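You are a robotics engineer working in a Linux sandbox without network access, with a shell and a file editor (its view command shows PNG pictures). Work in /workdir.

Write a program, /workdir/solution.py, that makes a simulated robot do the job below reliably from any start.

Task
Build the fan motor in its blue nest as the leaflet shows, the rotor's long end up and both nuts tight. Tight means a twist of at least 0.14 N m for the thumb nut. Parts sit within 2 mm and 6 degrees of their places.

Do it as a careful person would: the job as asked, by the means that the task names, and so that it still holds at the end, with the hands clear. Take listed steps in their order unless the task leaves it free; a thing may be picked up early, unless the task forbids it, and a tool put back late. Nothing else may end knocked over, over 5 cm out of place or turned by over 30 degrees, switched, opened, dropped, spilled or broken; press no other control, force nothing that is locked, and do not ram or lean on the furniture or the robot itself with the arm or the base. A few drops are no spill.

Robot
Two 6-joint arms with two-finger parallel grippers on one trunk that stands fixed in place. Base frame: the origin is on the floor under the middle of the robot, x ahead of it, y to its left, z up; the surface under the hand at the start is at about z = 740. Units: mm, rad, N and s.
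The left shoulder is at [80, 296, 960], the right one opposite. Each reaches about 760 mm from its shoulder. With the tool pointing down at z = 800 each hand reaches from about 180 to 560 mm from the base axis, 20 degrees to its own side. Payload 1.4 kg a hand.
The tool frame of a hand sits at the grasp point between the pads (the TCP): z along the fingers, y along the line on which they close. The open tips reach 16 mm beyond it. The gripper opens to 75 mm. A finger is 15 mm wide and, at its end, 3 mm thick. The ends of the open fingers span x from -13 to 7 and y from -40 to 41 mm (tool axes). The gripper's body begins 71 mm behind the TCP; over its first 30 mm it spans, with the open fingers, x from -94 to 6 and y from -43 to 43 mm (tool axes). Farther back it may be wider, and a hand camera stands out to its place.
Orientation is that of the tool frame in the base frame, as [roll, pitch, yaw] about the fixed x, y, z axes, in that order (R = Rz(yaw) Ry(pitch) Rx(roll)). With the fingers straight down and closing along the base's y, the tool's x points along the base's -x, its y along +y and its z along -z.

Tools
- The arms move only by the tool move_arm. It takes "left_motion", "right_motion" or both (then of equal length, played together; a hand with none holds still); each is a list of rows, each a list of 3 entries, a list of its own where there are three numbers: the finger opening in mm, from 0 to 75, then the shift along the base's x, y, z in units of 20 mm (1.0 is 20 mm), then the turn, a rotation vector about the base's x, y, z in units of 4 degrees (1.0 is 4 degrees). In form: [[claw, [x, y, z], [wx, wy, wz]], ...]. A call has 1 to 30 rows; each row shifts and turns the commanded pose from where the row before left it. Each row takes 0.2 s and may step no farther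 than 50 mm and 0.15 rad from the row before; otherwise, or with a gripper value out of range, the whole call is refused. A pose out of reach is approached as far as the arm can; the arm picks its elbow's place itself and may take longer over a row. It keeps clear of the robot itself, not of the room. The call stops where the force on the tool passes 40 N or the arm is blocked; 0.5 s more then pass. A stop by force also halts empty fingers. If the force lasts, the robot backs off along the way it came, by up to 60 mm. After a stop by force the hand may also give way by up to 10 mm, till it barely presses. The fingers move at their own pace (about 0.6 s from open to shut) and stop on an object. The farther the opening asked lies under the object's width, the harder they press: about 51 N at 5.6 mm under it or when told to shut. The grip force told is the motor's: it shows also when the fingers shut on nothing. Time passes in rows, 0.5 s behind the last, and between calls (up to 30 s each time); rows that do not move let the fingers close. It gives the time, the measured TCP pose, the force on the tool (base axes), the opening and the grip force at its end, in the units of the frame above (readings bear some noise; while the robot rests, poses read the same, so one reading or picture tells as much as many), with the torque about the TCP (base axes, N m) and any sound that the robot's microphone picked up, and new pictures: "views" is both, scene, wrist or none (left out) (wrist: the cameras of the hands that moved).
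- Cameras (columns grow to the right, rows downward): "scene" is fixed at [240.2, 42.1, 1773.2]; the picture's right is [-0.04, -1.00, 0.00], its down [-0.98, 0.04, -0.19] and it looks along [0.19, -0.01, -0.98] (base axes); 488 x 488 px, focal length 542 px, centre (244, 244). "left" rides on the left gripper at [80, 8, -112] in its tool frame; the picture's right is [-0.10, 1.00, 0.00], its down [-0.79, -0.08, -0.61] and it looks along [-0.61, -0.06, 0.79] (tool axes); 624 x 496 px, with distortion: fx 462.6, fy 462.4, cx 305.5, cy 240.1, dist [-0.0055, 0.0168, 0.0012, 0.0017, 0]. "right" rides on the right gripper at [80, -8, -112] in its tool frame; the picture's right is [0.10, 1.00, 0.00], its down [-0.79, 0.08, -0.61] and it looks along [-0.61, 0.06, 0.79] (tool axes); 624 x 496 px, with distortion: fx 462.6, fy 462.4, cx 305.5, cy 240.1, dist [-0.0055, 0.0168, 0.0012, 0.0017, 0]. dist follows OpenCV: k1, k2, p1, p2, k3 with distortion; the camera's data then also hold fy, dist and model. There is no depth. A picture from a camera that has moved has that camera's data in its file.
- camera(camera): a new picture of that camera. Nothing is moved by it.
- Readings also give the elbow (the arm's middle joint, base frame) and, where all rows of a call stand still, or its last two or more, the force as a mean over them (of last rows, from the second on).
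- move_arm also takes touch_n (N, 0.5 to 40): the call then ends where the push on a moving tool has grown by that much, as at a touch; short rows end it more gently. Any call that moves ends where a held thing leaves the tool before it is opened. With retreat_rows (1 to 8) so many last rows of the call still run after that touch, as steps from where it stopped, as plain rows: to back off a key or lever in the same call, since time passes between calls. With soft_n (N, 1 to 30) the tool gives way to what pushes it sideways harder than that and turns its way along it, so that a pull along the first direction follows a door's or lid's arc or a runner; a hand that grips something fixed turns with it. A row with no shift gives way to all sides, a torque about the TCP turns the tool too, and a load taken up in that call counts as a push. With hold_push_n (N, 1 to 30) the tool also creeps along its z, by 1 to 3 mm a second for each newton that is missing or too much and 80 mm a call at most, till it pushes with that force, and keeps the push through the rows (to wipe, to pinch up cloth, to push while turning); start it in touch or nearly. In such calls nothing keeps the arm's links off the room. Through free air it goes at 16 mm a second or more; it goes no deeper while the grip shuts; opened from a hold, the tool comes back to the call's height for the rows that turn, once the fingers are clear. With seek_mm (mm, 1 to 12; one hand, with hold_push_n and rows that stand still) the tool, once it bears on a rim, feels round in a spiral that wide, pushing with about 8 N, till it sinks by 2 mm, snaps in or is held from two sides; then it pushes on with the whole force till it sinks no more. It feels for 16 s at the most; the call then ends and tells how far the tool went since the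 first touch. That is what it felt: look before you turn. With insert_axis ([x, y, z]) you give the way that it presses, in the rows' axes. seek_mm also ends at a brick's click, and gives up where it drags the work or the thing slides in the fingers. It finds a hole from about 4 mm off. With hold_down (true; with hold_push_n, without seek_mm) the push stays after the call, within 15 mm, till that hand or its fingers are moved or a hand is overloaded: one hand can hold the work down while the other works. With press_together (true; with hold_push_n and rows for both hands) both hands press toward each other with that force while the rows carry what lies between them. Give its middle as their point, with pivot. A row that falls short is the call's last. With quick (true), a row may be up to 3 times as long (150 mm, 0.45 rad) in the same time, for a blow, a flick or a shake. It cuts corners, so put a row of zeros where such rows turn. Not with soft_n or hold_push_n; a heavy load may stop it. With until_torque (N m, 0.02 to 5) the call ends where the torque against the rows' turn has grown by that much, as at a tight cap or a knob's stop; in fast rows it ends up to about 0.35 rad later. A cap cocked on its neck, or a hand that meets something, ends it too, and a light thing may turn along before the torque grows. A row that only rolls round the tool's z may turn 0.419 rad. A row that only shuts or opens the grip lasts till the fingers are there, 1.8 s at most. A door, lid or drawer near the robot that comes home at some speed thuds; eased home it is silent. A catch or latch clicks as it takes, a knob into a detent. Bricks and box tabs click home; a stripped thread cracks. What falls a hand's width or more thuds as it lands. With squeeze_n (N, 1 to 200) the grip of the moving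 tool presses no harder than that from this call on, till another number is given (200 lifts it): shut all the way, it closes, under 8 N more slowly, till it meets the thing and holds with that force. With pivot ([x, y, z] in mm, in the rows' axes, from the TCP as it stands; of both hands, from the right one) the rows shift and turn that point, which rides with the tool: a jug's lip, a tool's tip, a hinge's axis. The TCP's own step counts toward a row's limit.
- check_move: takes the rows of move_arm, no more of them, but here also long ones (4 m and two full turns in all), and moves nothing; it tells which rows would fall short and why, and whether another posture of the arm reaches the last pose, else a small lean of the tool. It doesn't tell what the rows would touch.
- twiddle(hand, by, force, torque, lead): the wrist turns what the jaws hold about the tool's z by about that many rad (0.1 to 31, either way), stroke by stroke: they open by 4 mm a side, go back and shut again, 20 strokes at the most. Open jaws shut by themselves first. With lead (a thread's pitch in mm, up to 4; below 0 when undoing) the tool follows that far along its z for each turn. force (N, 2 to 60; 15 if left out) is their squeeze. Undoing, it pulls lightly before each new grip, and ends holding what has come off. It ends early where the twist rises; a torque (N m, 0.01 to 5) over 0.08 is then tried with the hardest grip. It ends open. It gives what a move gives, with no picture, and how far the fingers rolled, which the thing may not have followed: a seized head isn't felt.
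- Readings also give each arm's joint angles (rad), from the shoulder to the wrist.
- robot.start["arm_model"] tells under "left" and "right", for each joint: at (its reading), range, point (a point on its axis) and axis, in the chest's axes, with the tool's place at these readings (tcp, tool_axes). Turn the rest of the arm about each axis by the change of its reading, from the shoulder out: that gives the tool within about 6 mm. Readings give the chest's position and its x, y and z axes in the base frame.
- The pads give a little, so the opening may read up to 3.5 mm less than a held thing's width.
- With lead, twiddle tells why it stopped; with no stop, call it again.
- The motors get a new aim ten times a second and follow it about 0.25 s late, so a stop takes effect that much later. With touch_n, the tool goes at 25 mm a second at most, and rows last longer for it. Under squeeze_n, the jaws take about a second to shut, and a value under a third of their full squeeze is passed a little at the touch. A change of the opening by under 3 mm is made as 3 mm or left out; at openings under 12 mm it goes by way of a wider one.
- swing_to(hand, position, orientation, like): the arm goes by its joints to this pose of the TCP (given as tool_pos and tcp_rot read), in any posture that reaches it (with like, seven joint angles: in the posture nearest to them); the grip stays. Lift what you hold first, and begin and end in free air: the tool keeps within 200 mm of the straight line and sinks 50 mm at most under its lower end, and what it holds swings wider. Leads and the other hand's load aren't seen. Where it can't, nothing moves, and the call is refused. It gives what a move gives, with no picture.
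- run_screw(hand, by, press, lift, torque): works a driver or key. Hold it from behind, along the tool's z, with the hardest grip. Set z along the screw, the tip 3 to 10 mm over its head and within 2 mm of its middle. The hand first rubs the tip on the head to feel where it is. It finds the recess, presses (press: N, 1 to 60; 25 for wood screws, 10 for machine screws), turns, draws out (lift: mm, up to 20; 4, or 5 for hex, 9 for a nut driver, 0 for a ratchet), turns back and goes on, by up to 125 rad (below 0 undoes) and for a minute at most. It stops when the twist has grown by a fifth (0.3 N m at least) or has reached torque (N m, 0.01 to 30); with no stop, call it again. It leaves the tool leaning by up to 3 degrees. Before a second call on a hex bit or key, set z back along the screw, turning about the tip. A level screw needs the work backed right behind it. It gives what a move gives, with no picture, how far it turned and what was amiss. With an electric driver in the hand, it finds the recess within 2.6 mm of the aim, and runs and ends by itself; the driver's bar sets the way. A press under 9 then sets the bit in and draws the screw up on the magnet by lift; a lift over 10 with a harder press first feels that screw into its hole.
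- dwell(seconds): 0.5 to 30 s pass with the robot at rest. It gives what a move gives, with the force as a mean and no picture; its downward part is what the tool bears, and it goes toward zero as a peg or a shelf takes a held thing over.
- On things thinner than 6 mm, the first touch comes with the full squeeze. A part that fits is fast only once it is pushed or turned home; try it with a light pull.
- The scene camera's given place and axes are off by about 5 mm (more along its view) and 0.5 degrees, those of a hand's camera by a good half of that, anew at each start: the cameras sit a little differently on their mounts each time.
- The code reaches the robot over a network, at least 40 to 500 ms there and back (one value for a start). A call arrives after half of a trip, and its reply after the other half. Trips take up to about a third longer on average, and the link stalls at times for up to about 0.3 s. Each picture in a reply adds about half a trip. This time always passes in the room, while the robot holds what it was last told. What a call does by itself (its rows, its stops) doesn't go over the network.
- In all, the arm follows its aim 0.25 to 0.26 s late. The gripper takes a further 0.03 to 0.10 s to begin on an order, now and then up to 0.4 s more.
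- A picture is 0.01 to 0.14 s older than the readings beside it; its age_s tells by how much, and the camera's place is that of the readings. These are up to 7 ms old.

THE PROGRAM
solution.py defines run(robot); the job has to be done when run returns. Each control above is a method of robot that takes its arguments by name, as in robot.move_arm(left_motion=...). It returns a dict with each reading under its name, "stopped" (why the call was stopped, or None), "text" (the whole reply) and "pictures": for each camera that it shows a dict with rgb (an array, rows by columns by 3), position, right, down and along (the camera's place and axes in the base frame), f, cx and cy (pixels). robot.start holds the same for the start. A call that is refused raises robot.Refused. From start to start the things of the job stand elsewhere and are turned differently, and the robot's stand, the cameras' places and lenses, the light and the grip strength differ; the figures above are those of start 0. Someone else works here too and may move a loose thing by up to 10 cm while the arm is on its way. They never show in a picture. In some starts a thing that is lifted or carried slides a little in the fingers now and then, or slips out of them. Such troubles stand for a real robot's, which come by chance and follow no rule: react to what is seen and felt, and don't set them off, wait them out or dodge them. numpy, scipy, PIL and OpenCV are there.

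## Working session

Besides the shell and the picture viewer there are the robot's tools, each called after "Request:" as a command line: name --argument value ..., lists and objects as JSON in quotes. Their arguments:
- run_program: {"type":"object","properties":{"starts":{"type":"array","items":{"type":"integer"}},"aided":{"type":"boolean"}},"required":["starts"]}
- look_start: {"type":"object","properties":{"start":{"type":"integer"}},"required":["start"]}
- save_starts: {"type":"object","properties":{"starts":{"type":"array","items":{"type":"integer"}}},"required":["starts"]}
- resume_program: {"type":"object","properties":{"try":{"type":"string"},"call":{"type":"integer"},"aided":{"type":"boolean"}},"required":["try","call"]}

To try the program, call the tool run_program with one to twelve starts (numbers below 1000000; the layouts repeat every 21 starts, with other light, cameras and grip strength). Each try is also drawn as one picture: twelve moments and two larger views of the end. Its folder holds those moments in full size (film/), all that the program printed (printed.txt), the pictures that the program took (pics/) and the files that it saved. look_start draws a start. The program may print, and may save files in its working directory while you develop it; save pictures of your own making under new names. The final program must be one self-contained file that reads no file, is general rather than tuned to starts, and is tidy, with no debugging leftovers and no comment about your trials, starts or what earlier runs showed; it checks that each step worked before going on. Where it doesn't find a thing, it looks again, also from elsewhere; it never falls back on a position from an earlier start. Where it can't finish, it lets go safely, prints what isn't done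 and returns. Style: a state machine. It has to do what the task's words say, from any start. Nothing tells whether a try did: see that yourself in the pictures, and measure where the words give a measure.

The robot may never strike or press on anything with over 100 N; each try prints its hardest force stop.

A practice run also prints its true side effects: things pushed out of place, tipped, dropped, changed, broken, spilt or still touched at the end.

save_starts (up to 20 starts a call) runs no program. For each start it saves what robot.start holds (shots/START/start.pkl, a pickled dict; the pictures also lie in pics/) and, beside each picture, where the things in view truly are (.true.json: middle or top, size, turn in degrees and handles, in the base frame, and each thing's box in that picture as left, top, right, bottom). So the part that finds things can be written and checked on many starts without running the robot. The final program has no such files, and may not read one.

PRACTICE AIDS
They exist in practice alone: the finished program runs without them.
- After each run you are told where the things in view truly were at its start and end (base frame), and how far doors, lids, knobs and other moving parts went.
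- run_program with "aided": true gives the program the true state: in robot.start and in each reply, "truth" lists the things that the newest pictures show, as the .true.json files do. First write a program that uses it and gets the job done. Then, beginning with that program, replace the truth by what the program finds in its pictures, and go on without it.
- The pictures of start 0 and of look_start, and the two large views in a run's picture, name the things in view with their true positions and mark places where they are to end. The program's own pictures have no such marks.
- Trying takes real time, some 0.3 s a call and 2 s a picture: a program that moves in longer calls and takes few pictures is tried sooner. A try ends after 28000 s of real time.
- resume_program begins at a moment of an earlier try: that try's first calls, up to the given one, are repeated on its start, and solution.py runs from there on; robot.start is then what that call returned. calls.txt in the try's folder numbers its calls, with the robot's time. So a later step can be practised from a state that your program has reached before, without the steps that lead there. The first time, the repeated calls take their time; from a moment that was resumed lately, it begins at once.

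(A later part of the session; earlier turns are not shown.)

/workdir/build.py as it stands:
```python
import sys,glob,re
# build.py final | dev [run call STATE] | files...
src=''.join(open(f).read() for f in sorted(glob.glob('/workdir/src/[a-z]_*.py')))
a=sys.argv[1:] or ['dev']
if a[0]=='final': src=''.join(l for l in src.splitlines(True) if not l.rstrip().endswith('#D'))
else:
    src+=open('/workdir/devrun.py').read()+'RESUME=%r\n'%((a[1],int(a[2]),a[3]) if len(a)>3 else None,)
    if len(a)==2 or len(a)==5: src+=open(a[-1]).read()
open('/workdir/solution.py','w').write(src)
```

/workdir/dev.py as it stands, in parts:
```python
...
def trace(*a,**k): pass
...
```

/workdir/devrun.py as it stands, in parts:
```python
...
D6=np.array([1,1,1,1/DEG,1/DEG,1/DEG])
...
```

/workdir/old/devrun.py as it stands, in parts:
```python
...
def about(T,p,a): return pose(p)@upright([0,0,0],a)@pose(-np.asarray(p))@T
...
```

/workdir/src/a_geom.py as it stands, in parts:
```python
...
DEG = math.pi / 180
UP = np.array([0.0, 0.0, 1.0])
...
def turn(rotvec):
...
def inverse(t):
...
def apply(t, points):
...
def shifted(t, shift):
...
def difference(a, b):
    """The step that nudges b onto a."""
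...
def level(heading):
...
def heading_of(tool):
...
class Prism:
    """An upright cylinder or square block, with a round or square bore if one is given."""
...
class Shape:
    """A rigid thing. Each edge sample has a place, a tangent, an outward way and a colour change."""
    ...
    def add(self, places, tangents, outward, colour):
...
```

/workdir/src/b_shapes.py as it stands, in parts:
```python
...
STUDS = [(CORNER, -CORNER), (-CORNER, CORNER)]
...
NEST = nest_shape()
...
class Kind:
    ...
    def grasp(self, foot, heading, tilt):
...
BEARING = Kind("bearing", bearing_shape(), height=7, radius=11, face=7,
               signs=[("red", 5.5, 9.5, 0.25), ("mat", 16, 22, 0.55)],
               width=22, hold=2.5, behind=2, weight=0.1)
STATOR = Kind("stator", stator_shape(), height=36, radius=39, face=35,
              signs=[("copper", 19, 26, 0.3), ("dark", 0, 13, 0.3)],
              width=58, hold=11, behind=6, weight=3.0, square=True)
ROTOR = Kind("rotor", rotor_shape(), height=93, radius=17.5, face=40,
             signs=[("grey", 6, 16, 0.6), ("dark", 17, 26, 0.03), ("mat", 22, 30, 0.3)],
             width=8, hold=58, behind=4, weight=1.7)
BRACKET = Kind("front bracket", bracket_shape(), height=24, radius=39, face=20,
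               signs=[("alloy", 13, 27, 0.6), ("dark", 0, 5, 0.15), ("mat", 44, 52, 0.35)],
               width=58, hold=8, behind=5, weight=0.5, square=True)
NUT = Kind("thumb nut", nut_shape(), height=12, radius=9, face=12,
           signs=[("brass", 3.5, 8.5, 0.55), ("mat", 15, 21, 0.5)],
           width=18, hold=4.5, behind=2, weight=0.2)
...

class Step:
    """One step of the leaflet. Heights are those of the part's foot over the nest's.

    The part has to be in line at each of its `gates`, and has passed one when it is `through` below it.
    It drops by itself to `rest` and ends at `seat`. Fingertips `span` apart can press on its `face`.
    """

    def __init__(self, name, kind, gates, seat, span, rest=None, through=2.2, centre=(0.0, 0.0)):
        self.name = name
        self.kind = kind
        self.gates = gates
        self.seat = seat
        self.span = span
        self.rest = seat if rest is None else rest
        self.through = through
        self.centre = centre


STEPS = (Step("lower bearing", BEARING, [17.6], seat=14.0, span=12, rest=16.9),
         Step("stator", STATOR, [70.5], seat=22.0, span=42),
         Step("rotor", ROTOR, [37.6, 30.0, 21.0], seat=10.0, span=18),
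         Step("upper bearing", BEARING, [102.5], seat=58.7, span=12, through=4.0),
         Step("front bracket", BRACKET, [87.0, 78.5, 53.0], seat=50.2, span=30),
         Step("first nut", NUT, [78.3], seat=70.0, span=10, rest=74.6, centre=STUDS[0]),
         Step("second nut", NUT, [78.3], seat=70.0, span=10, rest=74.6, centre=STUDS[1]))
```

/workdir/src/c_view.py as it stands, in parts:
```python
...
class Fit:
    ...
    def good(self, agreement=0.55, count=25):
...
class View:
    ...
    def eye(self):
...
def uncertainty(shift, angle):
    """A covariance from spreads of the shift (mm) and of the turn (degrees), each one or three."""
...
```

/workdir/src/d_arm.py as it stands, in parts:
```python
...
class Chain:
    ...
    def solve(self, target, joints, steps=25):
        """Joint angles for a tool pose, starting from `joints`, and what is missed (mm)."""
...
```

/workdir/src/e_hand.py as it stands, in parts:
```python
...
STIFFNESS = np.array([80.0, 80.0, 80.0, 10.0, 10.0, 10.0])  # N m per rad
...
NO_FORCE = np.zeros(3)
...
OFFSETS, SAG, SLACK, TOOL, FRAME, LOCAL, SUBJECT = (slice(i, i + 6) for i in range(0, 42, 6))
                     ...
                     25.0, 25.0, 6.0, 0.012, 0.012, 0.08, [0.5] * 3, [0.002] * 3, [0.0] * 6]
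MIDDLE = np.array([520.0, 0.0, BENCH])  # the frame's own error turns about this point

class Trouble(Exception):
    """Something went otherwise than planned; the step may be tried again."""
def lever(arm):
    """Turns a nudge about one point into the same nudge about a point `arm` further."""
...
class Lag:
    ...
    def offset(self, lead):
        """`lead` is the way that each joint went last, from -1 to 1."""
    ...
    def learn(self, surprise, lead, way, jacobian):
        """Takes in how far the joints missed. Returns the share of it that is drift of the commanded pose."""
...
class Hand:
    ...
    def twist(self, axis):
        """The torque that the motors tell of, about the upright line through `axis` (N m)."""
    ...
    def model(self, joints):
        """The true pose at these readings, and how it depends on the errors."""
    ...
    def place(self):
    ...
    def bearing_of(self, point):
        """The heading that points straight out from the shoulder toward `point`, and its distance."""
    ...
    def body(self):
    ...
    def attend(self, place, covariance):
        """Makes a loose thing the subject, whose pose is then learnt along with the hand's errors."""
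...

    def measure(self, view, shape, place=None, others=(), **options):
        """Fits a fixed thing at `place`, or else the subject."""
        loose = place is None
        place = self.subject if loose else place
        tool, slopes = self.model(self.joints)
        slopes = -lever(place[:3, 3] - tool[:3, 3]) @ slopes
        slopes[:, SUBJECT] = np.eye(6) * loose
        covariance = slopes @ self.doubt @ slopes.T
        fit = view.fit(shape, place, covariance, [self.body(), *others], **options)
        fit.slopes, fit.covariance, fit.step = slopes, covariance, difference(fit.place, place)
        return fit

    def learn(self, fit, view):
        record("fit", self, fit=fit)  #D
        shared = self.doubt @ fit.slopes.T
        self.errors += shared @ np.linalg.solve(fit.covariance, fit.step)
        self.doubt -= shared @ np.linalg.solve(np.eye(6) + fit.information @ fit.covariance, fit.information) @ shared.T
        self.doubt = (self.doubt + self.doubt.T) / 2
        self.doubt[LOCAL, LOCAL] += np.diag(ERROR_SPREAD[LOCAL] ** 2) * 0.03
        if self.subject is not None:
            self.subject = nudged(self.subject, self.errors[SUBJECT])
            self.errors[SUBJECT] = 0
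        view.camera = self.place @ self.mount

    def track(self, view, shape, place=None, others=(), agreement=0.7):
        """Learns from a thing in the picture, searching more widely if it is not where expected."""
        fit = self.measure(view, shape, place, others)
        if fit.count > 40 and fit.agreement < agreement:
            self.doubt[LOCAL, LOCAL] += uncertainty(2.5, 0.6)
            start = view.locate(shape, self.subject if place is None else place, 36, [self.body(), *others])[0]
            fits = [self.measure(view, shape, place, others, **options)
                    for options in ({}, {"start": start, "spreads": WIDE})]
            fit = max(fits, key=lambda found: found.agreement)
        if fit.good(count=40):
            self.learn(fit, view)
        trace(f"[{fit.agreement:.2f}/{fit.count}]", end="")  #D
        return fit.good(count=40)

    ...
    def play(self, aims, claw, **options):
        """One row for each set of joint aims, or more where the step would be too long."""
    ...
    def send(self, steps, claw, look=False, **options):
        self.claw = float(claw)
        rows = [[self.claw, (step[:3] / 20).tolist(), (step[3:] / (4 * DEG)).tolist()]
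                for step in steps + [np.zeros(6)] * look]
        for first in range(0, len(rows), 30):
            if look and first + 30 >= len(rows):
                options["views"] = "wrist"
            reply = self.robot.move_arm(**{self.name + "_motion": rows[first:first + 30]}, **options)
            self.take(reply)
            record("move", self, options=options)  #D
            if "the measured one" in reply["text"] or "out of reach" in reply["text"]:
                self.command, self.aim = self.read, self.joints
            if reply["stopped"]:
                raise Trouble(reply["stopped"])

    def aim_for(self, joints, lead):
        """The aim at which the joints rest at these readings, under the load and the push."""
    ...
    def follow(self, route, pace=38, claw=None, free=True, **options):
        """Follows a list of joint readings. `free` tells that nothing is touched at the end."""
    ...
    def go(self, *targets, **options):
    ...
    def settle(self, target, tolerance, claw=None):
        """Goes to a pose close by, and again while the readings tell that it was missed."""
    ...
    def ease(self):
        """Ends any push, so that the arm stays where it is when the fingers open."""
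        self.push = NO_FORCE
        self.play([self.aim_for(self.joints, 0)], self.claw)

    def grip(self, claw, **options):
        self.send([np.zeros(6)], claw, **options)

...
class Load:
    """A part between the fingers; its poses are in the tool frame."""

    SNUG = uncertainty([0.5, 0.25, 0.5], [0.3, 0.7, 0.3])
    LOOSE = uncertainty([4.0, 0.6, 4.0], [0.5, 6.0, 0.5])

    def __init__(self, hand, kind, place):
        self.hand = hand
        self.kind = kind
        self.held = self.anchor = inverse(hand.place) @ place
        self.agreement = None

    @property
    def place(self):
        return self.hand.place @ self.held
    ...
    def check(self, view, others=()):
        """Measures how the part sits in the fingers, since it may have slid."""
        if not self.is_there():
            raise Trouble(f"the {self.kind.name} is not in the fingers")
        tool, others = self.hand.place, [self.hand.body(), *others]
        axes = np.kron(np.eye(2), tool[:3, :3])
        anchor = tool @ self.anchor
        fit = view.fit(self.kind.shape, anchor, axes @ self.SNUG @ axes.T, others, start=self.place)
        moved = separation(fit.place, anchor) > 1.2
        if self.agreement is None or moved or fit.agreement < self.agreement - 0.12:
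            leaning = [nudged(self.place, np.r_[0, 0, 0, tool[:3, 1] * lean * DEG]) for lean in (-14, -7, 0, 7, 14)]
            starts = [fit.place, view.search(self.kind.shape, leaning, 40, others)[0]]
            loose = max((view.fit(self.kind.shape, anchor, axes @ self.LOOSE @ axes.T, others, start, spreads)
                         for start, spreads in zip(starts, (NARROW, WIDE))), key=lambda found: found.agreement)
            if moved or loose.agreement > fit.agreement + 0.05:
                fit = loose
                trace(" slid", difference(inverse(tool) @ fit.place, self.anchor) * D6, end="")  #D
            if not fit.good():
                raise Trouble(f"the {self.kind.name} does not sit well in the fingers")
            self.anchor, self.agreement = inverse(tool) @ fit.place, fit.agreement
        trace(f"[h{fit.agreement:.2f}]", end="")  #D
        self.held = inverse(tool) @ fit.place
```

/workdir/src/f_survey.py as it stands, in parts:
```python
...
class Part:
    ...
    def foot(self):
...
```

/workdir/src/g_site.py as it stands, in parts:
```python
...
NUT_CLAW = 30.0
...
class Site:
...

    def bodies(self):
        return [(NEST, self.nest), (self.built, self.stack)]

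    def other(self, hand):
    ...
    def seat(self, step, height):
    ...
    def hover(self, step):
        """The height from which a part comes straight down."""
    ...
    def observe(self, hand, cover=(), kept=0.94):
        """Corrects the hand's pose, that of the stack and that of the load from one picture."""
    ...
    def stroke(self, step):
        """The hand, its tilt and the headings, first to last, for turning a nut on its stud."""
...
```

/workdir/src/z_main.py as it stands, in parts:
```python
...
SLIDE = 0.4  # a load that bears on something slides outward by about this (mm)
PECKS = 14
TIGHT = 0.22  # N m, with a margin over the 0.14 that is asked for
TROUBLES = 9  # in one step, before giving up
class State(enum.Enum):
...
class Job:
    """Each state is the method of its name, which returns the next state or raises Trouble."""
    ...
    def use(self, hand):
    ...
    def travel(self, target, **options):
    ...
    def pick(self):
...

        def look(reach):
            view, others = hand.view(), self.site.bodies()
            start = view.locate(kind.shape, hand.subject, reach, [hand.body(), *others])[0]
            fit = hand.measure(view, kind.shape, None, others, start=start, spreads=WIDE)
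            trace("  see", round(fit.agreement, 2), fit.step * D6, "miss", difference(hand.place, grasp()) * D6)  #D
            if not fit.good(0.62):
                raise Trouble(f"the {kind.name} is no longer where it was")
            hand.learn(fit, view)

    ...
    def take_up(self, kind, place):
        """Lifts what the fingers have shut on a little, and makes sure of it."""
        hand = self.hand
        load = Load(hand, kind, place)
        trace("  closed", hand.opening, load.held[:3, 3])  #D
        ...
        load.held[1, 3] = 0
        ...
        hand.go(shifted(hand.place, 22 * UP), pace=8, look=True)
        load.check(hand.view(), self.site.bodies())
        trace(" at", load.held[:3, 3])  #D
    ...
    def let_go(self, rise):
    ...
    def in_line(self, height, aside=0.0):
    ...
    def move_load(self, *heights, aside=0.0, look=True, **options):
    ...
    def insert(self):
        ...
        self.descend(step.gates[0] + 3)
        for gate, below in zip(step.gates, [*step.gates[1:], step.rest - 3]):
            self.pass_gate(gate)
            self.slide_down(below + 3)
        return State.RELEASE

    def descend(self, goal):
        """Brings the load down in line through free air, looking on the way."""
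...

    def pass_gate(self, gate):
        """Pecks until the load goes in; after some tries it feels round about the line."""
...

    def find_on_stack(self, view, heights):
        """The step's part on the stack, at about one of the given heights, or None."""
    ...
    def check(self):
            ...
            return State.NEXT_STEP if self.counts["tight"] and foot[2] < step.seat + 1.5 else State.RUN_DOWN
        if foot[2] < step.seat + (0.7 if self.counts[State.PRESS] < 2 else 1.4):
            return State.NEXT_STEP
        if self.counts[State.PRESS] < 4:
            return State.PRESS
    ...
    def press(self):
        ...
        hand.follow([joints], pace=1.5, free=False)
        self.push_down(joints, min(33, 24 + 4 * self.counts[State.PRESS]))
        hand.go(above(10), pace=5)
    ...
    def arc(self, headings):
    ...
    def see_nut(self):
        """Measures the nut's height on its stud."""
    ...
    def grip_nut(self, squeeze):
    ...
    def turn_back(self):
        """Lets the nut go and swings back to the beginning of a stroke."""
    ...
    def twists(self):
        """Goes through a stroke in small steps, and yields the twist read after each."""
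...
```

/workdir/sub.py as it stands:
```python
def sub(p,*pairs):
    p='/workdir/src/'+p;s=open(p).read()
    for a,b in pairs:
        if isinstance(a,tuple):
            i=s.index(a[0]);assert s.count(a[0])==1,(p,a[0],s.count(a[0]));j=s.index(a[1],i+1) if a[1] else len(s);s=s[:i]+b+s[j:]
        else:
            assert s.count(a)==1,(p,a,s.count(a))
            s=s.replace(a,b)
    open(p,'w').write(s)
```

```bash
cd /workdir && grep -A16 'INSERT rotor' runs/038_start67/log.txt | cut -c1-120; cat > x1.py <<'EOF'
KEEP=False
def H(job): return apply(inverse(job.site.seat(job.step,0)),job.hand.load.place[:3,3]).round(1)
def TR(job): return [(t['name'][:4],*t['centre'][:2],t['centre'][2]-740,t.get('tilt')) for t in job.robot.truth if t['name'][:4] in('ball','roto') and t['centre'][2]>770]
def insert(job):
    global trace
    hand,site,step=job.hand,job.site,job.step;gate=step.gates[0];t=trace;trace=lambda *a,**k:None
    site.attend(hand);job.travel(job.in_line(site.hover(step)+3),look=True);site.observe(hand)
    job.descend(gate+3)
    inward=-level(hand.bearing_of(site.stack[:3,3])[0])
    job.move_load(gate,gate-4,aside=0.5*inward,pace=1.5,free=False,look=True);t('start',H(job),TR(job))
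    force=2;h=job.offset()[1]
    for k in range(45):
        hand.push=-force*UP
        off,h2=job.move_load(max(57,h-3),pace=1,free=False)
        t(round(force,1),H(job),(difference(hand.place,job.in_line(0))[3:]/DEG).round(1),TR(job),hand.reply[hand.name+'_ft_force'],(hand.errors[SAG]*STIFFNESS)[1:4])
        if h-h2<1: force+=1.5
        else: force+=0.3*(h2-(h-3))
        h=h2
        if h<60 or force>32: break
    hand.push=NO_FORCE
    hand.play(np.linspace(hand.aim,hand.aim_for(hand.joints,0),8),hand.claw)
    return State.END
Job.insert=insert
EOF
python build.py dev 038_start67 152 INSERT x1.py
```

```text
== INSERT rotor call 113 pics 66 t 234.4 real 204
[h0.88][0.00/0][0.87/47] hover (4.213871688471449, 86.70360665057899)
[h0.89][0.00/0][0.79/165] -> [58.7] [ 0.1 -0.1  0.2] [ 3.   0.5 59.4] 
[h0.88][0.00/0][0.92/229] -> [47.6] [0.  0.4 0.1] [ 0.7  0.2 46.8] 
[h0.96][1.00/15][0.91/254] -> [40.6] [-0.5  0.1 -0.1] [-0.8 -0.1 40.4] 
 -> [38.6 31.9] [-0.4  0.2 -0. ] [ 0.1 -0.3 32.8] 
 -> [31.  24.3] [-0.5  0.1 -0. ] [-0.4  0.  25.3] 
 -> [22.  15.3] [-0.5  0.  -0. ] [ 0.1 -0.1 17.1] 
[h0.93][0.95/126][0.83/368] -> [9.] [-0.5  0.  -0.1] [ 0.5 -0.5 10.8] 

== RELEASE rotor call 121 pics 71 t 250.3 real 220
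  pushed 3 [-0.2, 0.1, 1.5]

== CHECK rotor call 126 pics 71 t 256.6 real 228
[0.92/100][0.85/381] on stack 0.85 99 [ 0.03 -0.09  9.58 -0.41  0.08 -0.  ]

== NEXT_STEP rotor call 127 pics 72 t 258.7 real 230
```

Request:
resume_program --try "038_start67" --call 152 --aided true

```text
start 67: the program ran to its end; ended at 363 s after 25 calls; force stops 0; side effects: mo bearing b is still touched; picture: runs/043_start67/film.png
truly, at the start (base frame, mm): ball bearing middle [394.0, -120.0, 743.0], turned -128.0 degrees; ball bearing middle [458.0, 155.0, 743.0], turned -105.0 degrees; wound stator middle [564.0, 141.0, 758.0], turned 31.0 degrees; rotor middle [668.0, 31.0, 786.0], turned 56.0 degrees; front motor bracket middle [362.0, -219.0, 752.0], turned 57.0 degrees; thumb nut middle [449.0, -50.0, 746.0], turned -62.0 degrees; thumb nut middle [336.0, -56.0, 746.0], turned -129.0 degrees; rear motor bracket middle [535.0, -10.0, 783.0], turned -90.0 degrees
truly, at the end (base frame, mm): ball bearing middle [535.0, -9.0, 802.0], turned -119.0 degrees; wound stator middle [535.0, -9.0, 780.0], turned 91.0 degrees; rotor middle [535.0, -9.0, 796.0], turned 41.0 degrees; front motor bracket middle [362.0, -219.0, 752.0], turned 57.0 degrees; thumb nut middle [449.0, -50.0, 746.0], turned -62.0 degrees; thumb nut middle [336.0, -56.0, 746.0], turned -129.0 degrees; rear motor bracket middle [535.0, -10.0, 783.0], turned -90.0 degrees; motor leaflet middle [814.0, -10.0, 873.0], turned -90.0 degrees
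```

```bash
cd /workdir && cat runs/043*/log.txt | cut -c1-200
```

```text
== INSERT upper bearing call 152 pics 0 t 0 real 0
start [  0.5   0.5 101.6] [('ball', 535.0, -10.0, 105.0, 1), ('roto', 535.0, -9.0, 56.0, 0)]
2 [  0.5   0.5 101.5] [ 0.4 -0.2 -0.1] [('ball', 535.0, -10.0, 105.0, 1), ('roto', 535.0, -9.0, 56.0, 0)] [-4.0, -2.1, 2.8] [0.05 0.05 0.07]
3.5 [  0.6   0.6 101.4] [ 0.4 -0.2 -0.1] [('ball', 535.0, -9.0, 105.0, 1), ('roto', 535.0, -9.0, 56.0, 0)] [-5.0, -1.5, 3.6] [0.05 0.04 0.05]
5.0 [  0.7   0.7 101.3] [ 0.3 -0.1 -0.1] [('ball', 535.0, -9.0, 105.0, 1), ('roto', 535.0, -9.0, 56.0, 0)] [-6.0, -3.7, 4.6] [0.06 0.04 0.04]
6.5 [ 1.5  1.3 99.7] [ 0.4 -0.3 -0.2] [('ball', 536.0, -9.0, 103.0, 1), ('roto', 535.0, -9.0, 56.0, 1)] [3.8, 1.9, 10.0] [0.05 0.03 0.03]
6.9 [ 0.9  1.  99.3] [ 0.3 -0.1 -0.2] [('ball', 535.0, -9.0, 103.0, 1), ('roto', 535.0, -9.0, 56.0, 0)] [3.3, 2.1, 10.2] [0.06 0.03 0.03]
8.4 [ 2.2  1.7 99. ] [ 0.6 -0.6 -0.2] [('ball', 536.0, -8.0, 103.0, 1), ('roto', 536.0, -9.0, 56.0, 1)] [1.5, 1.0, 11.1] [0.06 0.03 0.03]
9.9 [ 1.   1.  98.8] [ 0.4 -0.3 -0.1] [('ball', 535.0, -9.0, 102.0, 1), ('roto', 535.0, -9.0, 56.0, 0)] [2.4, 0.1, 12.0] [0.06 0.03 0.03]
11.4 [ 0.8  0.9 97.1] [ 0.3 -0.1 -0.2] [('ball', 535.0, -9.0, 101.0, 1), ('roto', 535.0, -9.0, 56.0, 0)] [-3.5, -1.9, 12.1] [0.06 0.04 0.04]
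11.8 [ 0.9  1.  94.9] [ 0.5 -0.4 -0.2] [('ball', 535.0, -9.0, 99.0, 1), ('roto', 535.0, -9.0, 56.0, 0)] [-2.0, -1.0, 12.5] [0.06 0.04 0.04]
12.0 [ 1.2  1.3 94.7] [ 0.2 -0.1 -0.2] [('ball', 536.0, -9.0, 98.0, 1), ('roto', 535.0, -9.0, 56.0, 0)] [-5.6, -3.0, 12.8] [0.06 0.04 0.04]
13.5 [ 0.4  0.8 93.5] [ 0.4 -0.2 -0.1] [('ball', 535.0, -9.0, 97.0, 1), ('roto', 535.0, -9.0, 56.0, 0)] [4.2, 2.1, 13.5] [0.05 0.03 0.04]
14.0 [ 0.2  0.7 89.8] [ 0.1  0.  -0.2] [('ball', 535.0, -10.0, 93.0, 1), ('roto', 535.0, -9.0, 56.0, 0)] [-3.0, -1.6, 13.5] [0.06 0.04 0.05]
13.8 [ 0.1  0.6 85.1] [ 0.1  0.  -0.2] [('ball', 534.0, -10.0, 89.0, 1), ('roto', 535.0, -9.0, 56.0, 0)] [2.1, 1.5, 14.2] [0.06 0.04 0.05]
13.3 [ 0.3  0.7 78.3] [ 0.2 -0.1 -0.2] [('ball', 534.0, -10.0, 82.0, 1), ('roto', 535.0, -9.0, 56.0, 0)] [1.5, 0.7, 12.9] [0.06 0.04 0.04]
12.2 [ 1.   1.  76.7] [ 0.3 -0.3 -0.2] [('ball', 535.0, -9.0, 81.0, 1), ('roto', 535.0, -9.0, 56.0, 0)] [-0.9, 0.5, 15.0] [0.05 0.04 0.04]
12.6 [ 0.5  0.7 73.7] [ 0.3 -0.2 -0.2] [('ball', 534.0, -10.0, 77.0, 1), ('roto', 535.0, -9.0, 56.0, 0)] [1.1, 0.8, 14.5] [0.06 0.05 0.04]
12.6 [ 0.9  0.9 73.4] [ 0.3 -0.2 -0.2] [('ball', 535.0, -9.0, 77.0, 1), ('roto', 535.0, -9.0, 56.0, 0)] [-3.2, -2.1, 13.5] [0.06 0.05 0.04]
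14.1 [ 0.4  0.5 66.6] [ 0.2 -0.1 -0.3] [('ball', 534.0, -10.0, 70.0, 1), ('roto', 535.0, -9.0, 56.0, 0)] [-0.1, 0.7, 13.6] [0.05 0.05 0.05]
13.0 [ 0.8  0.7 63.7] [ 0.3 -0.1 -0.3] [('ball', 535.0, -9.0, 68.0, 1), ('roto', 535.0, -9.0, 56.0, 0)] [0.7, 0.9, 14.7] [0.05 0.05 0.04]
13.0 [ 0.6  0.6 60.6] [ 0.3 -0.1 -0.3] [('ball', 535.0, -10.0, 64.0, 1), ('roto', 535.0, -9.0, 56.0, 0)] [0.8, 0.4, 14.3] [0.05 0.05 0.04]
13.0 [ 0.8  0.7 58.1] [ 0.2  0.1 -0.2] [('ball', 535.0, -9.0, 62.0, 1), ('roto', 535.0, -9.0, 56.0, 0)] [-3.8, -2.7, 14.8] [0.05 0.05 0.04]
```

```bash
cd /workdir && cat > /tmp/e3.py <<'EOF'
import sys; sys.path.insert(0,'/workdir')
from sub import sub
sub('b_shapes.py',
 (("class Step:",None),
'''class Step:
    """One step of the leaflet. Heights are those of the part's foot over the nest's.

    The part has to be in line at each of its `gates`, and has passed one when it is `through` below it.
    From the last gate on it may need a push of up to `force`. The fingers take it down to `rest`, and it
    ends at `seat`. Fingertips `span` apart can press on its face.
    """

    def __init__(self, name, kind, gates, seat, force, span=0.0, rest=None, through=2.2, centre=(0.0, 0.0)):
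        self.name = name
        self.kind = kind
        self.gates = gates
        self.seat = seat
        self.force = force
        self.span = span
        self.rest = seat if rest is None else rest
        self.through = through
        self.centre = centre


STEPS = (Step("lower bearing", BEARING, [17.6], seat=14.0, force=0, span=12, rest=16.9),
         Step("stator", STATOR, [70.5], seat=22.0, force=8, span=42),
         Step("rotor", ROTOR, [37.6, 30.0, 21.0], seat=10.0, force=30, span=18, through=3.5),
         Step("upper bearing", BEARING, [102.5], seat=58.7, force=32, span=12, through=4.0),
         Step("front bracket", BRACKET, [87.0, 78.5], seat=50.2, force=12, span=30),
         Step("first nut", NUT, [78.3], seat=70.0, force=3, rest=74.6, centre=STUDS[0]),
         Step("second nut", NUT, [78.3], seat=70.0, force=3, rest=74.6, centre=STUDS[1]))
'''))
sub('e_hand.py',
 (('''        loose = place is None
        place = self.subject if loose else place''',"    def learn(self, fit, view):"),
'''        expected = self.subject if place is None else place
        tool, slopes = self.model(self.joints)
        slopes = -lever(expected[:3, 3] - tool[:3, 3]) @ slopes
        slopes[:, SUBJECT] = np.eye(6) * (place is None)
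        covariance = slopes @ self.doubt @ slopes.T
        fit = view.fit(shape, expected, covariance, [self.body(), *others], **options)
        fit.slopes, fit.covariance, fit.step = slopes, covariance, difference(fit.place, expected)
        if wary and fit.good() and fit.step @ np.linalg.solve(covariance, fit.step) > SURPRISE:
            trace("(!)", end="")  #D
            self.doubt[LOCAL, LOCAL] += UPSET
            return self.measure(view, shape, place, others, wary=False, start=fit.place)
        return fit

'''),
 ('''    def measure(self, view, shape, place=None, others=(), **options):
        """Fits a fixed thing at `place`, or else the subject."""''',
  '''    def measure(self, view, shape, place=None, others=(), wary=True, **options):
        """Fits a fixed thing at `place`, or else the subject. A surprise is put down to a passing error."""'''),
 ("self.doubt[LOCAL, LOCAL] += uncertainty(2.5, 0.6)","self.doubt[LOCAL, LOCAL] += UPSET"),
 ("MIDDLE = np.array([520.0","SURPRISE = 18.0  # chi-square of a fit that the known doubt does not explain\nUPSET = uncertainty(2.5, 0.6)\nMIDDLE = np.array([520.0"),
 ("""            if reply["stopped"]:
                raise""","""            if reply["stopped"] and "until_torque" in options:
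                return
            if reply["stopped"]:
                raise"""),
 (("    SNUG = uncertainty","    def __init__(self, hand, kind"),
'''    SNUG = uncertainty([0.5, 0.25, 0.5], [0.3, 0.7, 0.3])
    LOOSE = uncertainty([0.7, 0.5, 4.0], [0.5, 6.0, 0.5])  # along the heading, across it, and up

'''),
 ("axes = np.kron(np.eye(2), tool[:3, :3])\n        anchor","axes = np.kron(np.eye(2), turn(UP * heading_of(tool)))\n        anchor"),
)
sub('z_main.py',
 (("        for gate, below in zip(step.gates","        return State.RELEASE\n\n    def descend"),
'''        for gate in step.gates:
            self.drive(gate + 3, GENTLE)
            self.pass_gate(gate, step.force if gate == step.gates[-1] else GENTLE)
        self.drive(step.rest, step.force)
'''),
 (("    def pass_gate(self","    def find_on_stack("),
'''    def pass_gate(self, gate, most):
        """Pecks until the load goes in, and pushes where it is in line; after some tries it feels round about."""
        step, hand = self.step, self.hand
        shallow = step.rest > gate - step.through
        inward = -SLIDE * level(hand.bearing_of(self.site.stack[:3, 3])[0])
        for peck in range(PECKS):
            if self.offset()[1] < gate - step.through:
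                return
            aside = inward + 0.8 * level(2.4 * peck) * (peck > 5 and not shallow)
            if peck:
                hand.ease()
                self.move_load(gate + 7, aside=aside, pace=3, look=False)
                self.move_load(gate + 3, aside=aside, pace=2)
            off, height = self.move_load(gate + 1, gate - 6, aside=aside, pace=1.5, free=False)
            if height < gate - step.through or shallow and off < 0.55 + 0.03 * peck and height < gate + 0.7:
                return
            in_mouth = height < gate - 0.7 or off < 0.8 + 0.06 * peck and height < gate + 0.5
            if in_mouth and not shallow and self.drive(gate - step.through - NEAR, most, force=2.0):
                return
        raise Trouble(f"the {step.name} does not go in")

    def drive(self, goal, most, force=0.0):
        """Lowers the load where it is guided, with the push that a tight fit needs. Tells whether it got there."""
        hand, height = self.hand, self.offset()[1]
        force = max(force, -hand.push[2])
        while height > goal + NEAR and force <= most:
            hand.push, stride = -force * UP, 3 if force > 1.5 else 10
            target = max(goal - 1.5, height - stride)
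            before, height = height, self.move_load(target, pace=stride / 3.5, free=False)[1]
            force = max(0.0, force + (2 if before - height < 1 else 0.3 * (height - target)))
        return height <= goal + NEAR

    def push_down(self, joints, force):
        """Presses down from these readings with a force that rises slowly, and takes it off again."""
        hand, aims = self.hand, []
        for push in np.r_[np.linspace(-hand.push[2], force, 4 + int(force / 2.5))[1:], force, force]:
            hand.push = -push * UP
            aims.append(hand.aim_for(joints, 0))
        hand.play(aims, hand.claw)
        trace("  pushed", force, hand.reply[hand.name + "_ft_force"])  #D
        hand.ease()

    def release(self):
        hand, step = self.hand, self.step
        if step.kind is not NUT:
            hand.weight = 0.0
            self.push_down(hand.joints, min(HARD, 5 - hand.push[2]))
        self.let_go(max(10.0, self.site.hover(step) - 8 - self.offset()[1] - step.kind.hold))
        return State.CHECK

'''),
 ("PECKS = 14\n","NEAR = 1.5  # a load this near to a height has reached it (mm)\nGENTLE, HARD = 5.0, 33.0  # pushes (N)\nPECKS = 14\n"),
 ("self.push_down(joints, min(33, 24 + 4","self.push_down(joints, min(HARD, 24 + 4"),
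 ("        if foot[2] < step.seat + (0.7 if self.counts[State.PRESS] < 2 else 1.4):\n",
  "        pressed = self.counts[State.PRESS]\n        if (pressed or step.rest == step.seat) and foot[2] < step.seat + (1.9 if pressed else 1.2):\n"),
 ("        if self.counts[State.PRESS] < 4:","        if pressed < 4:"),
 ("""        def look(reach):
            view, others = hand.view(), self.site.bodies()""","""        def look(reach):
            view, others = hand.view(), self.site.bodies(stout=True)"""),
 ("            if not fit.good(0.62):\n                raise Trouble(f\"the {kind.name} is no","            if not fit.good(0.62 if reach > 10 else 0.5):\n                raise Trouble(f\"the {kind.name} is no"),
 ("load.check(hand.view(), self.site.bodies())","load.check(hand.view(), self.site.bodies(stout=True))"),
)
sub('e_hand.py',
 (('''        """Ends any push, so''',"    def grip("),
'''        """Ends any push, so that the arm stays where it is when the fingers open."""
        rows, self.push = 2 + int(-self.push[2] / 4), NO_FORCE
        self.play(np.linspace(self.aim, self.aim_for(self.joints, 0), rows)[1:], self.claw)

'''))
sub('g_site.py',
 ('''    def bodies(self):
        return [(NEST, self.nest), (self.built, self.stack)]
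''','''    def bodies(self, stout=False):
        """The nest and the stack; `stout` allows for a stud or the shaft that is right before the lens."""
        rods = [Prism(solid.half[0] + 3, np.add(solid.z, 3), solid.centre)
                for solid in self.built.solids if stout and solid.half[0] < 4]
        return [(NEST, self.nest), (self.built, self.stack)] + [(Shape(rods), self.stack)] * stout
'''))
EOF
python /tmp/e3.py; cat > x1.py <<'EOF'
KEEP=False
def NY(job):
    job.robot.camera(camera=job.hand.name)
    return [(t['yaw'],t['foot_top_z'][0]-740) for t in job.robot.truth if t['name']=='thumb nut' and t['centre'][2]>800]+[t['yaw'] for t in job.robot.truth if t['name'].startswith('front')]
def at_nut(self,heading):
    return NUT.grasp(self.seen[:3,3]-UP-2*level(heading),heading,self.strokes[1])
Job.at_nut=at_nut
def run_down(job):
    self=job;site,step=job.site,job.step
    self.strokes=site.stroke(step);hand,headings=self.use(self.strokes[0]),self.strokes[2]
    site.attend(hand);middle=headings[len(headings)//2]
    self.travel(shifted(self.at_nut(middle),38*UP),claw=NUT_CLAW,look=True);self.see_nut()
    hand.go(shifted(self.at_nut(middle),12*UP),pace=10,look=True);self.see_nut()
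    hand.go(self.at_nut(middle),pace=4)
    hand.follow(self.arc([h for h in headings if h<middle]),look=True);self.see_nut()
    self.turn_back()
    def loosen():
        hand.ease();hand.grip(NUT_CLAW);now=heading_of(hand.place)
        hand.follow(self.arc([h for h in headings if h<now] or headings[-1:]),look=True);self.see_nut()
        hand.settle(self.at_nut(headings[-1]),1.6);hand.grip(0,squeeze_n=200)
        hand.follow(self.arc(headings[::-1][1:]),pace=24,free=False);trace('LOOSE',NY(job));self.turn_back()
    trace('START',NY(job));loosen()
    self.grip_nut(200)
    for tw in self.twists(): trace('  T',round(tw,2),NY(job))
    self.turn_back();self.grip_nut(200)
    for k,tw in enumerate(self.twists()):
        trace('  T',round(tw,2),NY(job))
        if k>5: break
    for sq,ut in ((200,0.1),(200,0.16),(40,0.16),(200,0.22)):
        loosen()
        for k in range(3):
            self.grip_nut(sq)
            hand.follow(self.arc(headings[1:]),pace=20,free=False,until_torque=ut)
            trace('UT',sq,ut,hand.reply['stopped'],'hand turned',round((headings[0]-heading_of(hand.place))/DEG),'twist',round(hand.twist(self.seen[:3,3]),2),NY(job),hand.reply[hand.name+'_finger_force'],difference(hand.place,self.at_nut(heading_of(hand.place)))*D6)
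            self.turn_back()
    return State.END
Job.run_down=run_down
EOF
python build.py dev 038_start64 466 RUN_DOWN x1.py
```

```text
(no output)
```

Request:
resume_program --try "038_start64" --call 466 --aided true

```text
start 64: the program ran to its end; ended at 1243 s after 204 calls; force stops 0; side effects: none; picture: runs/044_start64/film.png
truly, at the start (base frame, mm): ball bearing middle [447.0, 117.0, 743.0], turned 10.0 degrees; ball bearing middle [554.0, 414.0, 743.0], turned 34.0 degrees; wound stator middle [650.0, 172.0, 758.0], turned -180.0 degrees; rotor middle [419.0, 237.0, 786.0], turned -60.0 degrees; front motor bracket middle [553.0, -96.0, 752.0], turned 109.0 degrees; thumb nut middle [331.0, 111.0, 746.0], turned -154.0 degrees; thumb nut middle [543.0, -180.0, 746.0], turned -48.0 degrees; rear motor bracket middle [535.0, 190.0, 783.0], turned -90.0 degrees
truly, at the end (base frame, mm): wound stator middle [535.0, 190.0, 780.0], turned 180.0 degrees; rotor middle [534.0, 190.0, 796.0], turned -64.0 degrees; front motor bracket middle [534.0, 190.0, 802.0], turned 180.0 degrees; thumb nut middle [558.0, 167.0, 816.0], turned -177.0 degrees; thumb nut middle [543.0, -180.0, 746.0], turned -48.0 degrees; rear motor bracket middle [535.0, 190.0, 783.0], turned -90.0 degrees; motor leaflet middle [805.0, 139.0, 873.0], turned -93.0 degrees
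```

```bash
cd /workdir && cat runs/044*/log.txt | grep -vE 'taken|nut miss' | awk 'NR<9 || !/on stack/' | cut -c1-260; cat runs/044*/printed.txt | tail
```

```text
== RUN_DOWN first nut call 466 pics 0 t 0 real 0
[0.00/0][0.80/137] on stack 0.88 106 [ 0.22  0.79 70.34 -0.85 -0.68 -0.  ]
[0.00/0][0.75/237] on stack 0.94 97 [ 0.03  0.77 70.35 -0.75 -1.01  0.  ]
[0.81/31][0.79/263] on stack 0.85 97 [ 0.4   0.55 70.09 -0.98 -0.64 -0.  ]
[0.98/61][0.82/385] on stack 0.92 112 [-0.36 -0.15 70.73 -0.99 -0.89 -0.  ]
START [(-166.0, 70.0), -180.0]
[0.81/42][0.80/250] on stack 0.92 106 [ 0.26  0.4  70.44 -1.2   0.22  0.01]
LOOSE [(-69.0, 71.0), -179.0]
  T 0.11 [(-75.0, 71.0), -179.0]
  T 0.14 [(-81.0, 71.0), -179.0]
  T 0.12 [(-87.0, 71.0), -179.0]
  T 0.1 [(-93.0, 71.0), -180.0]
  T 0.09 [(-99.0, 71.0), -180.0]
  T 0.14 [(-105.0, 71.0), -180.0]
  T 0.06 [(-110.0, 71.0), 180.0]
  T 0.07 [(-117.0, 71.0), 180.0]
  T 0.16 [(-122.0, 70.0), 180.0]
  T 0.12 [(-128.0, 71.0), 180.0]
  T 0.13 [(-134.0, 71.0), 180.0]
  T 0.16 [(-139.0, 71.0), 180.0]
  T 0.15 [(-145.0, 70.0), 179.0]
  T 0.22 [(-150.0, 70.0), 179.0]
  T 0.14 [(-151.0, 70.0), 179.0]
  T 0.17 [(-152.0, 70.0), 179.0]
  T 0.22 [(-152.0, 70.0), 179.0]
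  T 0.22 [(-156.0, 70.0), 179.0]
  T 0.26 [(-162.0, 70.0), 179.0]
  T 0.27 [(-167.0, 70.0), 179.0]
  T 0.32 [(-173.0, 70.0), 179.0]
  T 0.41 [(-179.0, 70.0), 179.0]
  T 0.34 [(176.0, 70.0), 179.0]
LOOSE [(-100.0, 71.0), -179.0]
  { 556 stopped in row 8 (left hand): the torque grew by the amount asked; the commanded pose is now the measured one }
UT 200 0.1 stopped in row 8 (left hand): the torque grew by the amount asked; the commanded pose is now the measured one hand turned 24 twist -0.04 [(-125.0, 70.0), 180.0] 59.7 [-1.37  0.45 -1.01 -0.34  0.49 -0.  ]
  { 563 stopped in row 3 (left hand): the torque grew by the amount asked; the commanded pose is now the measured one }
UT 200 0.1 stopped in row 3 (left hand): the torque grew by the amount asked; the commanded pose is now the measured one hand turned 4 twist -0.02 [(-129.0, 70.0), -180.0] 60.5 [-0.16  1.03 -0.21  0.24 -0.12 -0.  ]
  { 571 stopped in row 3 (left hand): the torque grew by the amount asked; the commanded pose is now the measured one }
UT 200 0.1 stopped in row 3 (left hand): the torque grew by the amount asked; the commanded pose is now the measured one hand turned 3 twist -0.07 [(-132.0, 71.0), 179.0] 59.6 [ 0.33  1.44  0.17 -0.14 -0.32  0.  ]
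LOOSE [(-37.0, 71.0), -180.0]
UT 200 0.16 None hand turned 95 twist 0.18 [(-133.0, 71.0), 180.0] 60.1 [ 3.67  1.4   2.72  0.2  -0.67  0.  ]
  { 595 stopped in row 7 (left hand): the torque grew by the amount asked; the commanded pose is now the measured one }
UT 200 0.16 stopped in row 7 (left hand): the torque grew by the amount asked; the commanded pose is now the measured one hand turned 21 twist -0.08 [(-154.0, 70.0), 180.0] 59.3 [-0.13  1.03 -0.24 -0.21  0.08 -0.  ]
  { 602 stopped in row 9 (left hand): the torque grew by the amount asked; the commanded pose is now the measured one }
UT 200 0.16 stopped in row 9 (left hand): the torque grew by the amount asked; the commanded pose is now the measured one hand turned 28 twist -0.02 [(-172.0, 70.0), 180.0] 59.9 [-0.06  0.47 -0.42 -0.31 -0.32  0.  ]
LOOSE [(-76.0, 71.0), -179.0]
UT 40 0.16 None hand turned 96 twist 0.05 [(-156.0, 70.0), 179.0] 35.6 [ 3.74  0.72  1.72  0.53 -0.57  0.  ]
  { 627 stopped in row 8 (left hand): the torque grew by the amount asked; the commanded pose is now the measured one }
UT 40 0.16 stopped in row 8 (left hand): the torque grew by the amount asked; the commanded pose is now the measured one hand turned 20 twist -0.11 [(-165.0, 70.0), -180.0] 35.4 [ 1.3   0.87 -2.67 -0.   -0.49 -0.  ]
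  { 636 stopped in row 8 (left hand): the torque grew by the amount asked; the commanded pose is now the measured one }
UT 40 0.16 stopped in row 8 (left hand): the torque grew by the amount asked; the commanded pose is now the measured one hand turned 21 twist -0.06 [(-166.0, 70.0), -180.0] 34.3 [ 0.14  0.05 -0.78 -0.12  0.14 -0.  ]
LOOSE [(-70.0, 71.0), -179.0]
UT 200 0.22 None hand turned 96 twist 0.06 [(-154.0, 70.0), 179.0] 60.2 [ 2.99  0.02  1.98  0.42 -0.84  0.  ]
  { 660 stopped in row 8 (left hand): the torque grew by the amount asked; the commanded pose is now the measured one }
UT 200 0.22 stopped in row 8 (left hand): the torque grew by the amount asked; the commanded pose is now the measured one hand turned 24 twist -0.01 [(-169.0, 70.0), 179.0] 60.0 [ 0.86  0.12  0.61 -0.07 -0.38  0.  ]
  { 666 stopped in row 4 (left hand): the torque grew by the amount asked; the commanded pose is now the measured one }
UT 200 0.22 stopped in row 4 (left hand): the torque grew by the amount asked; the commanded pose is now the measured one hand turned 8 twist -0.12 [(-177.0, 70.0), 180.0] 60.3 [-0.93 -0.4   0.87  0.03 -0.19 -0.  ]
```

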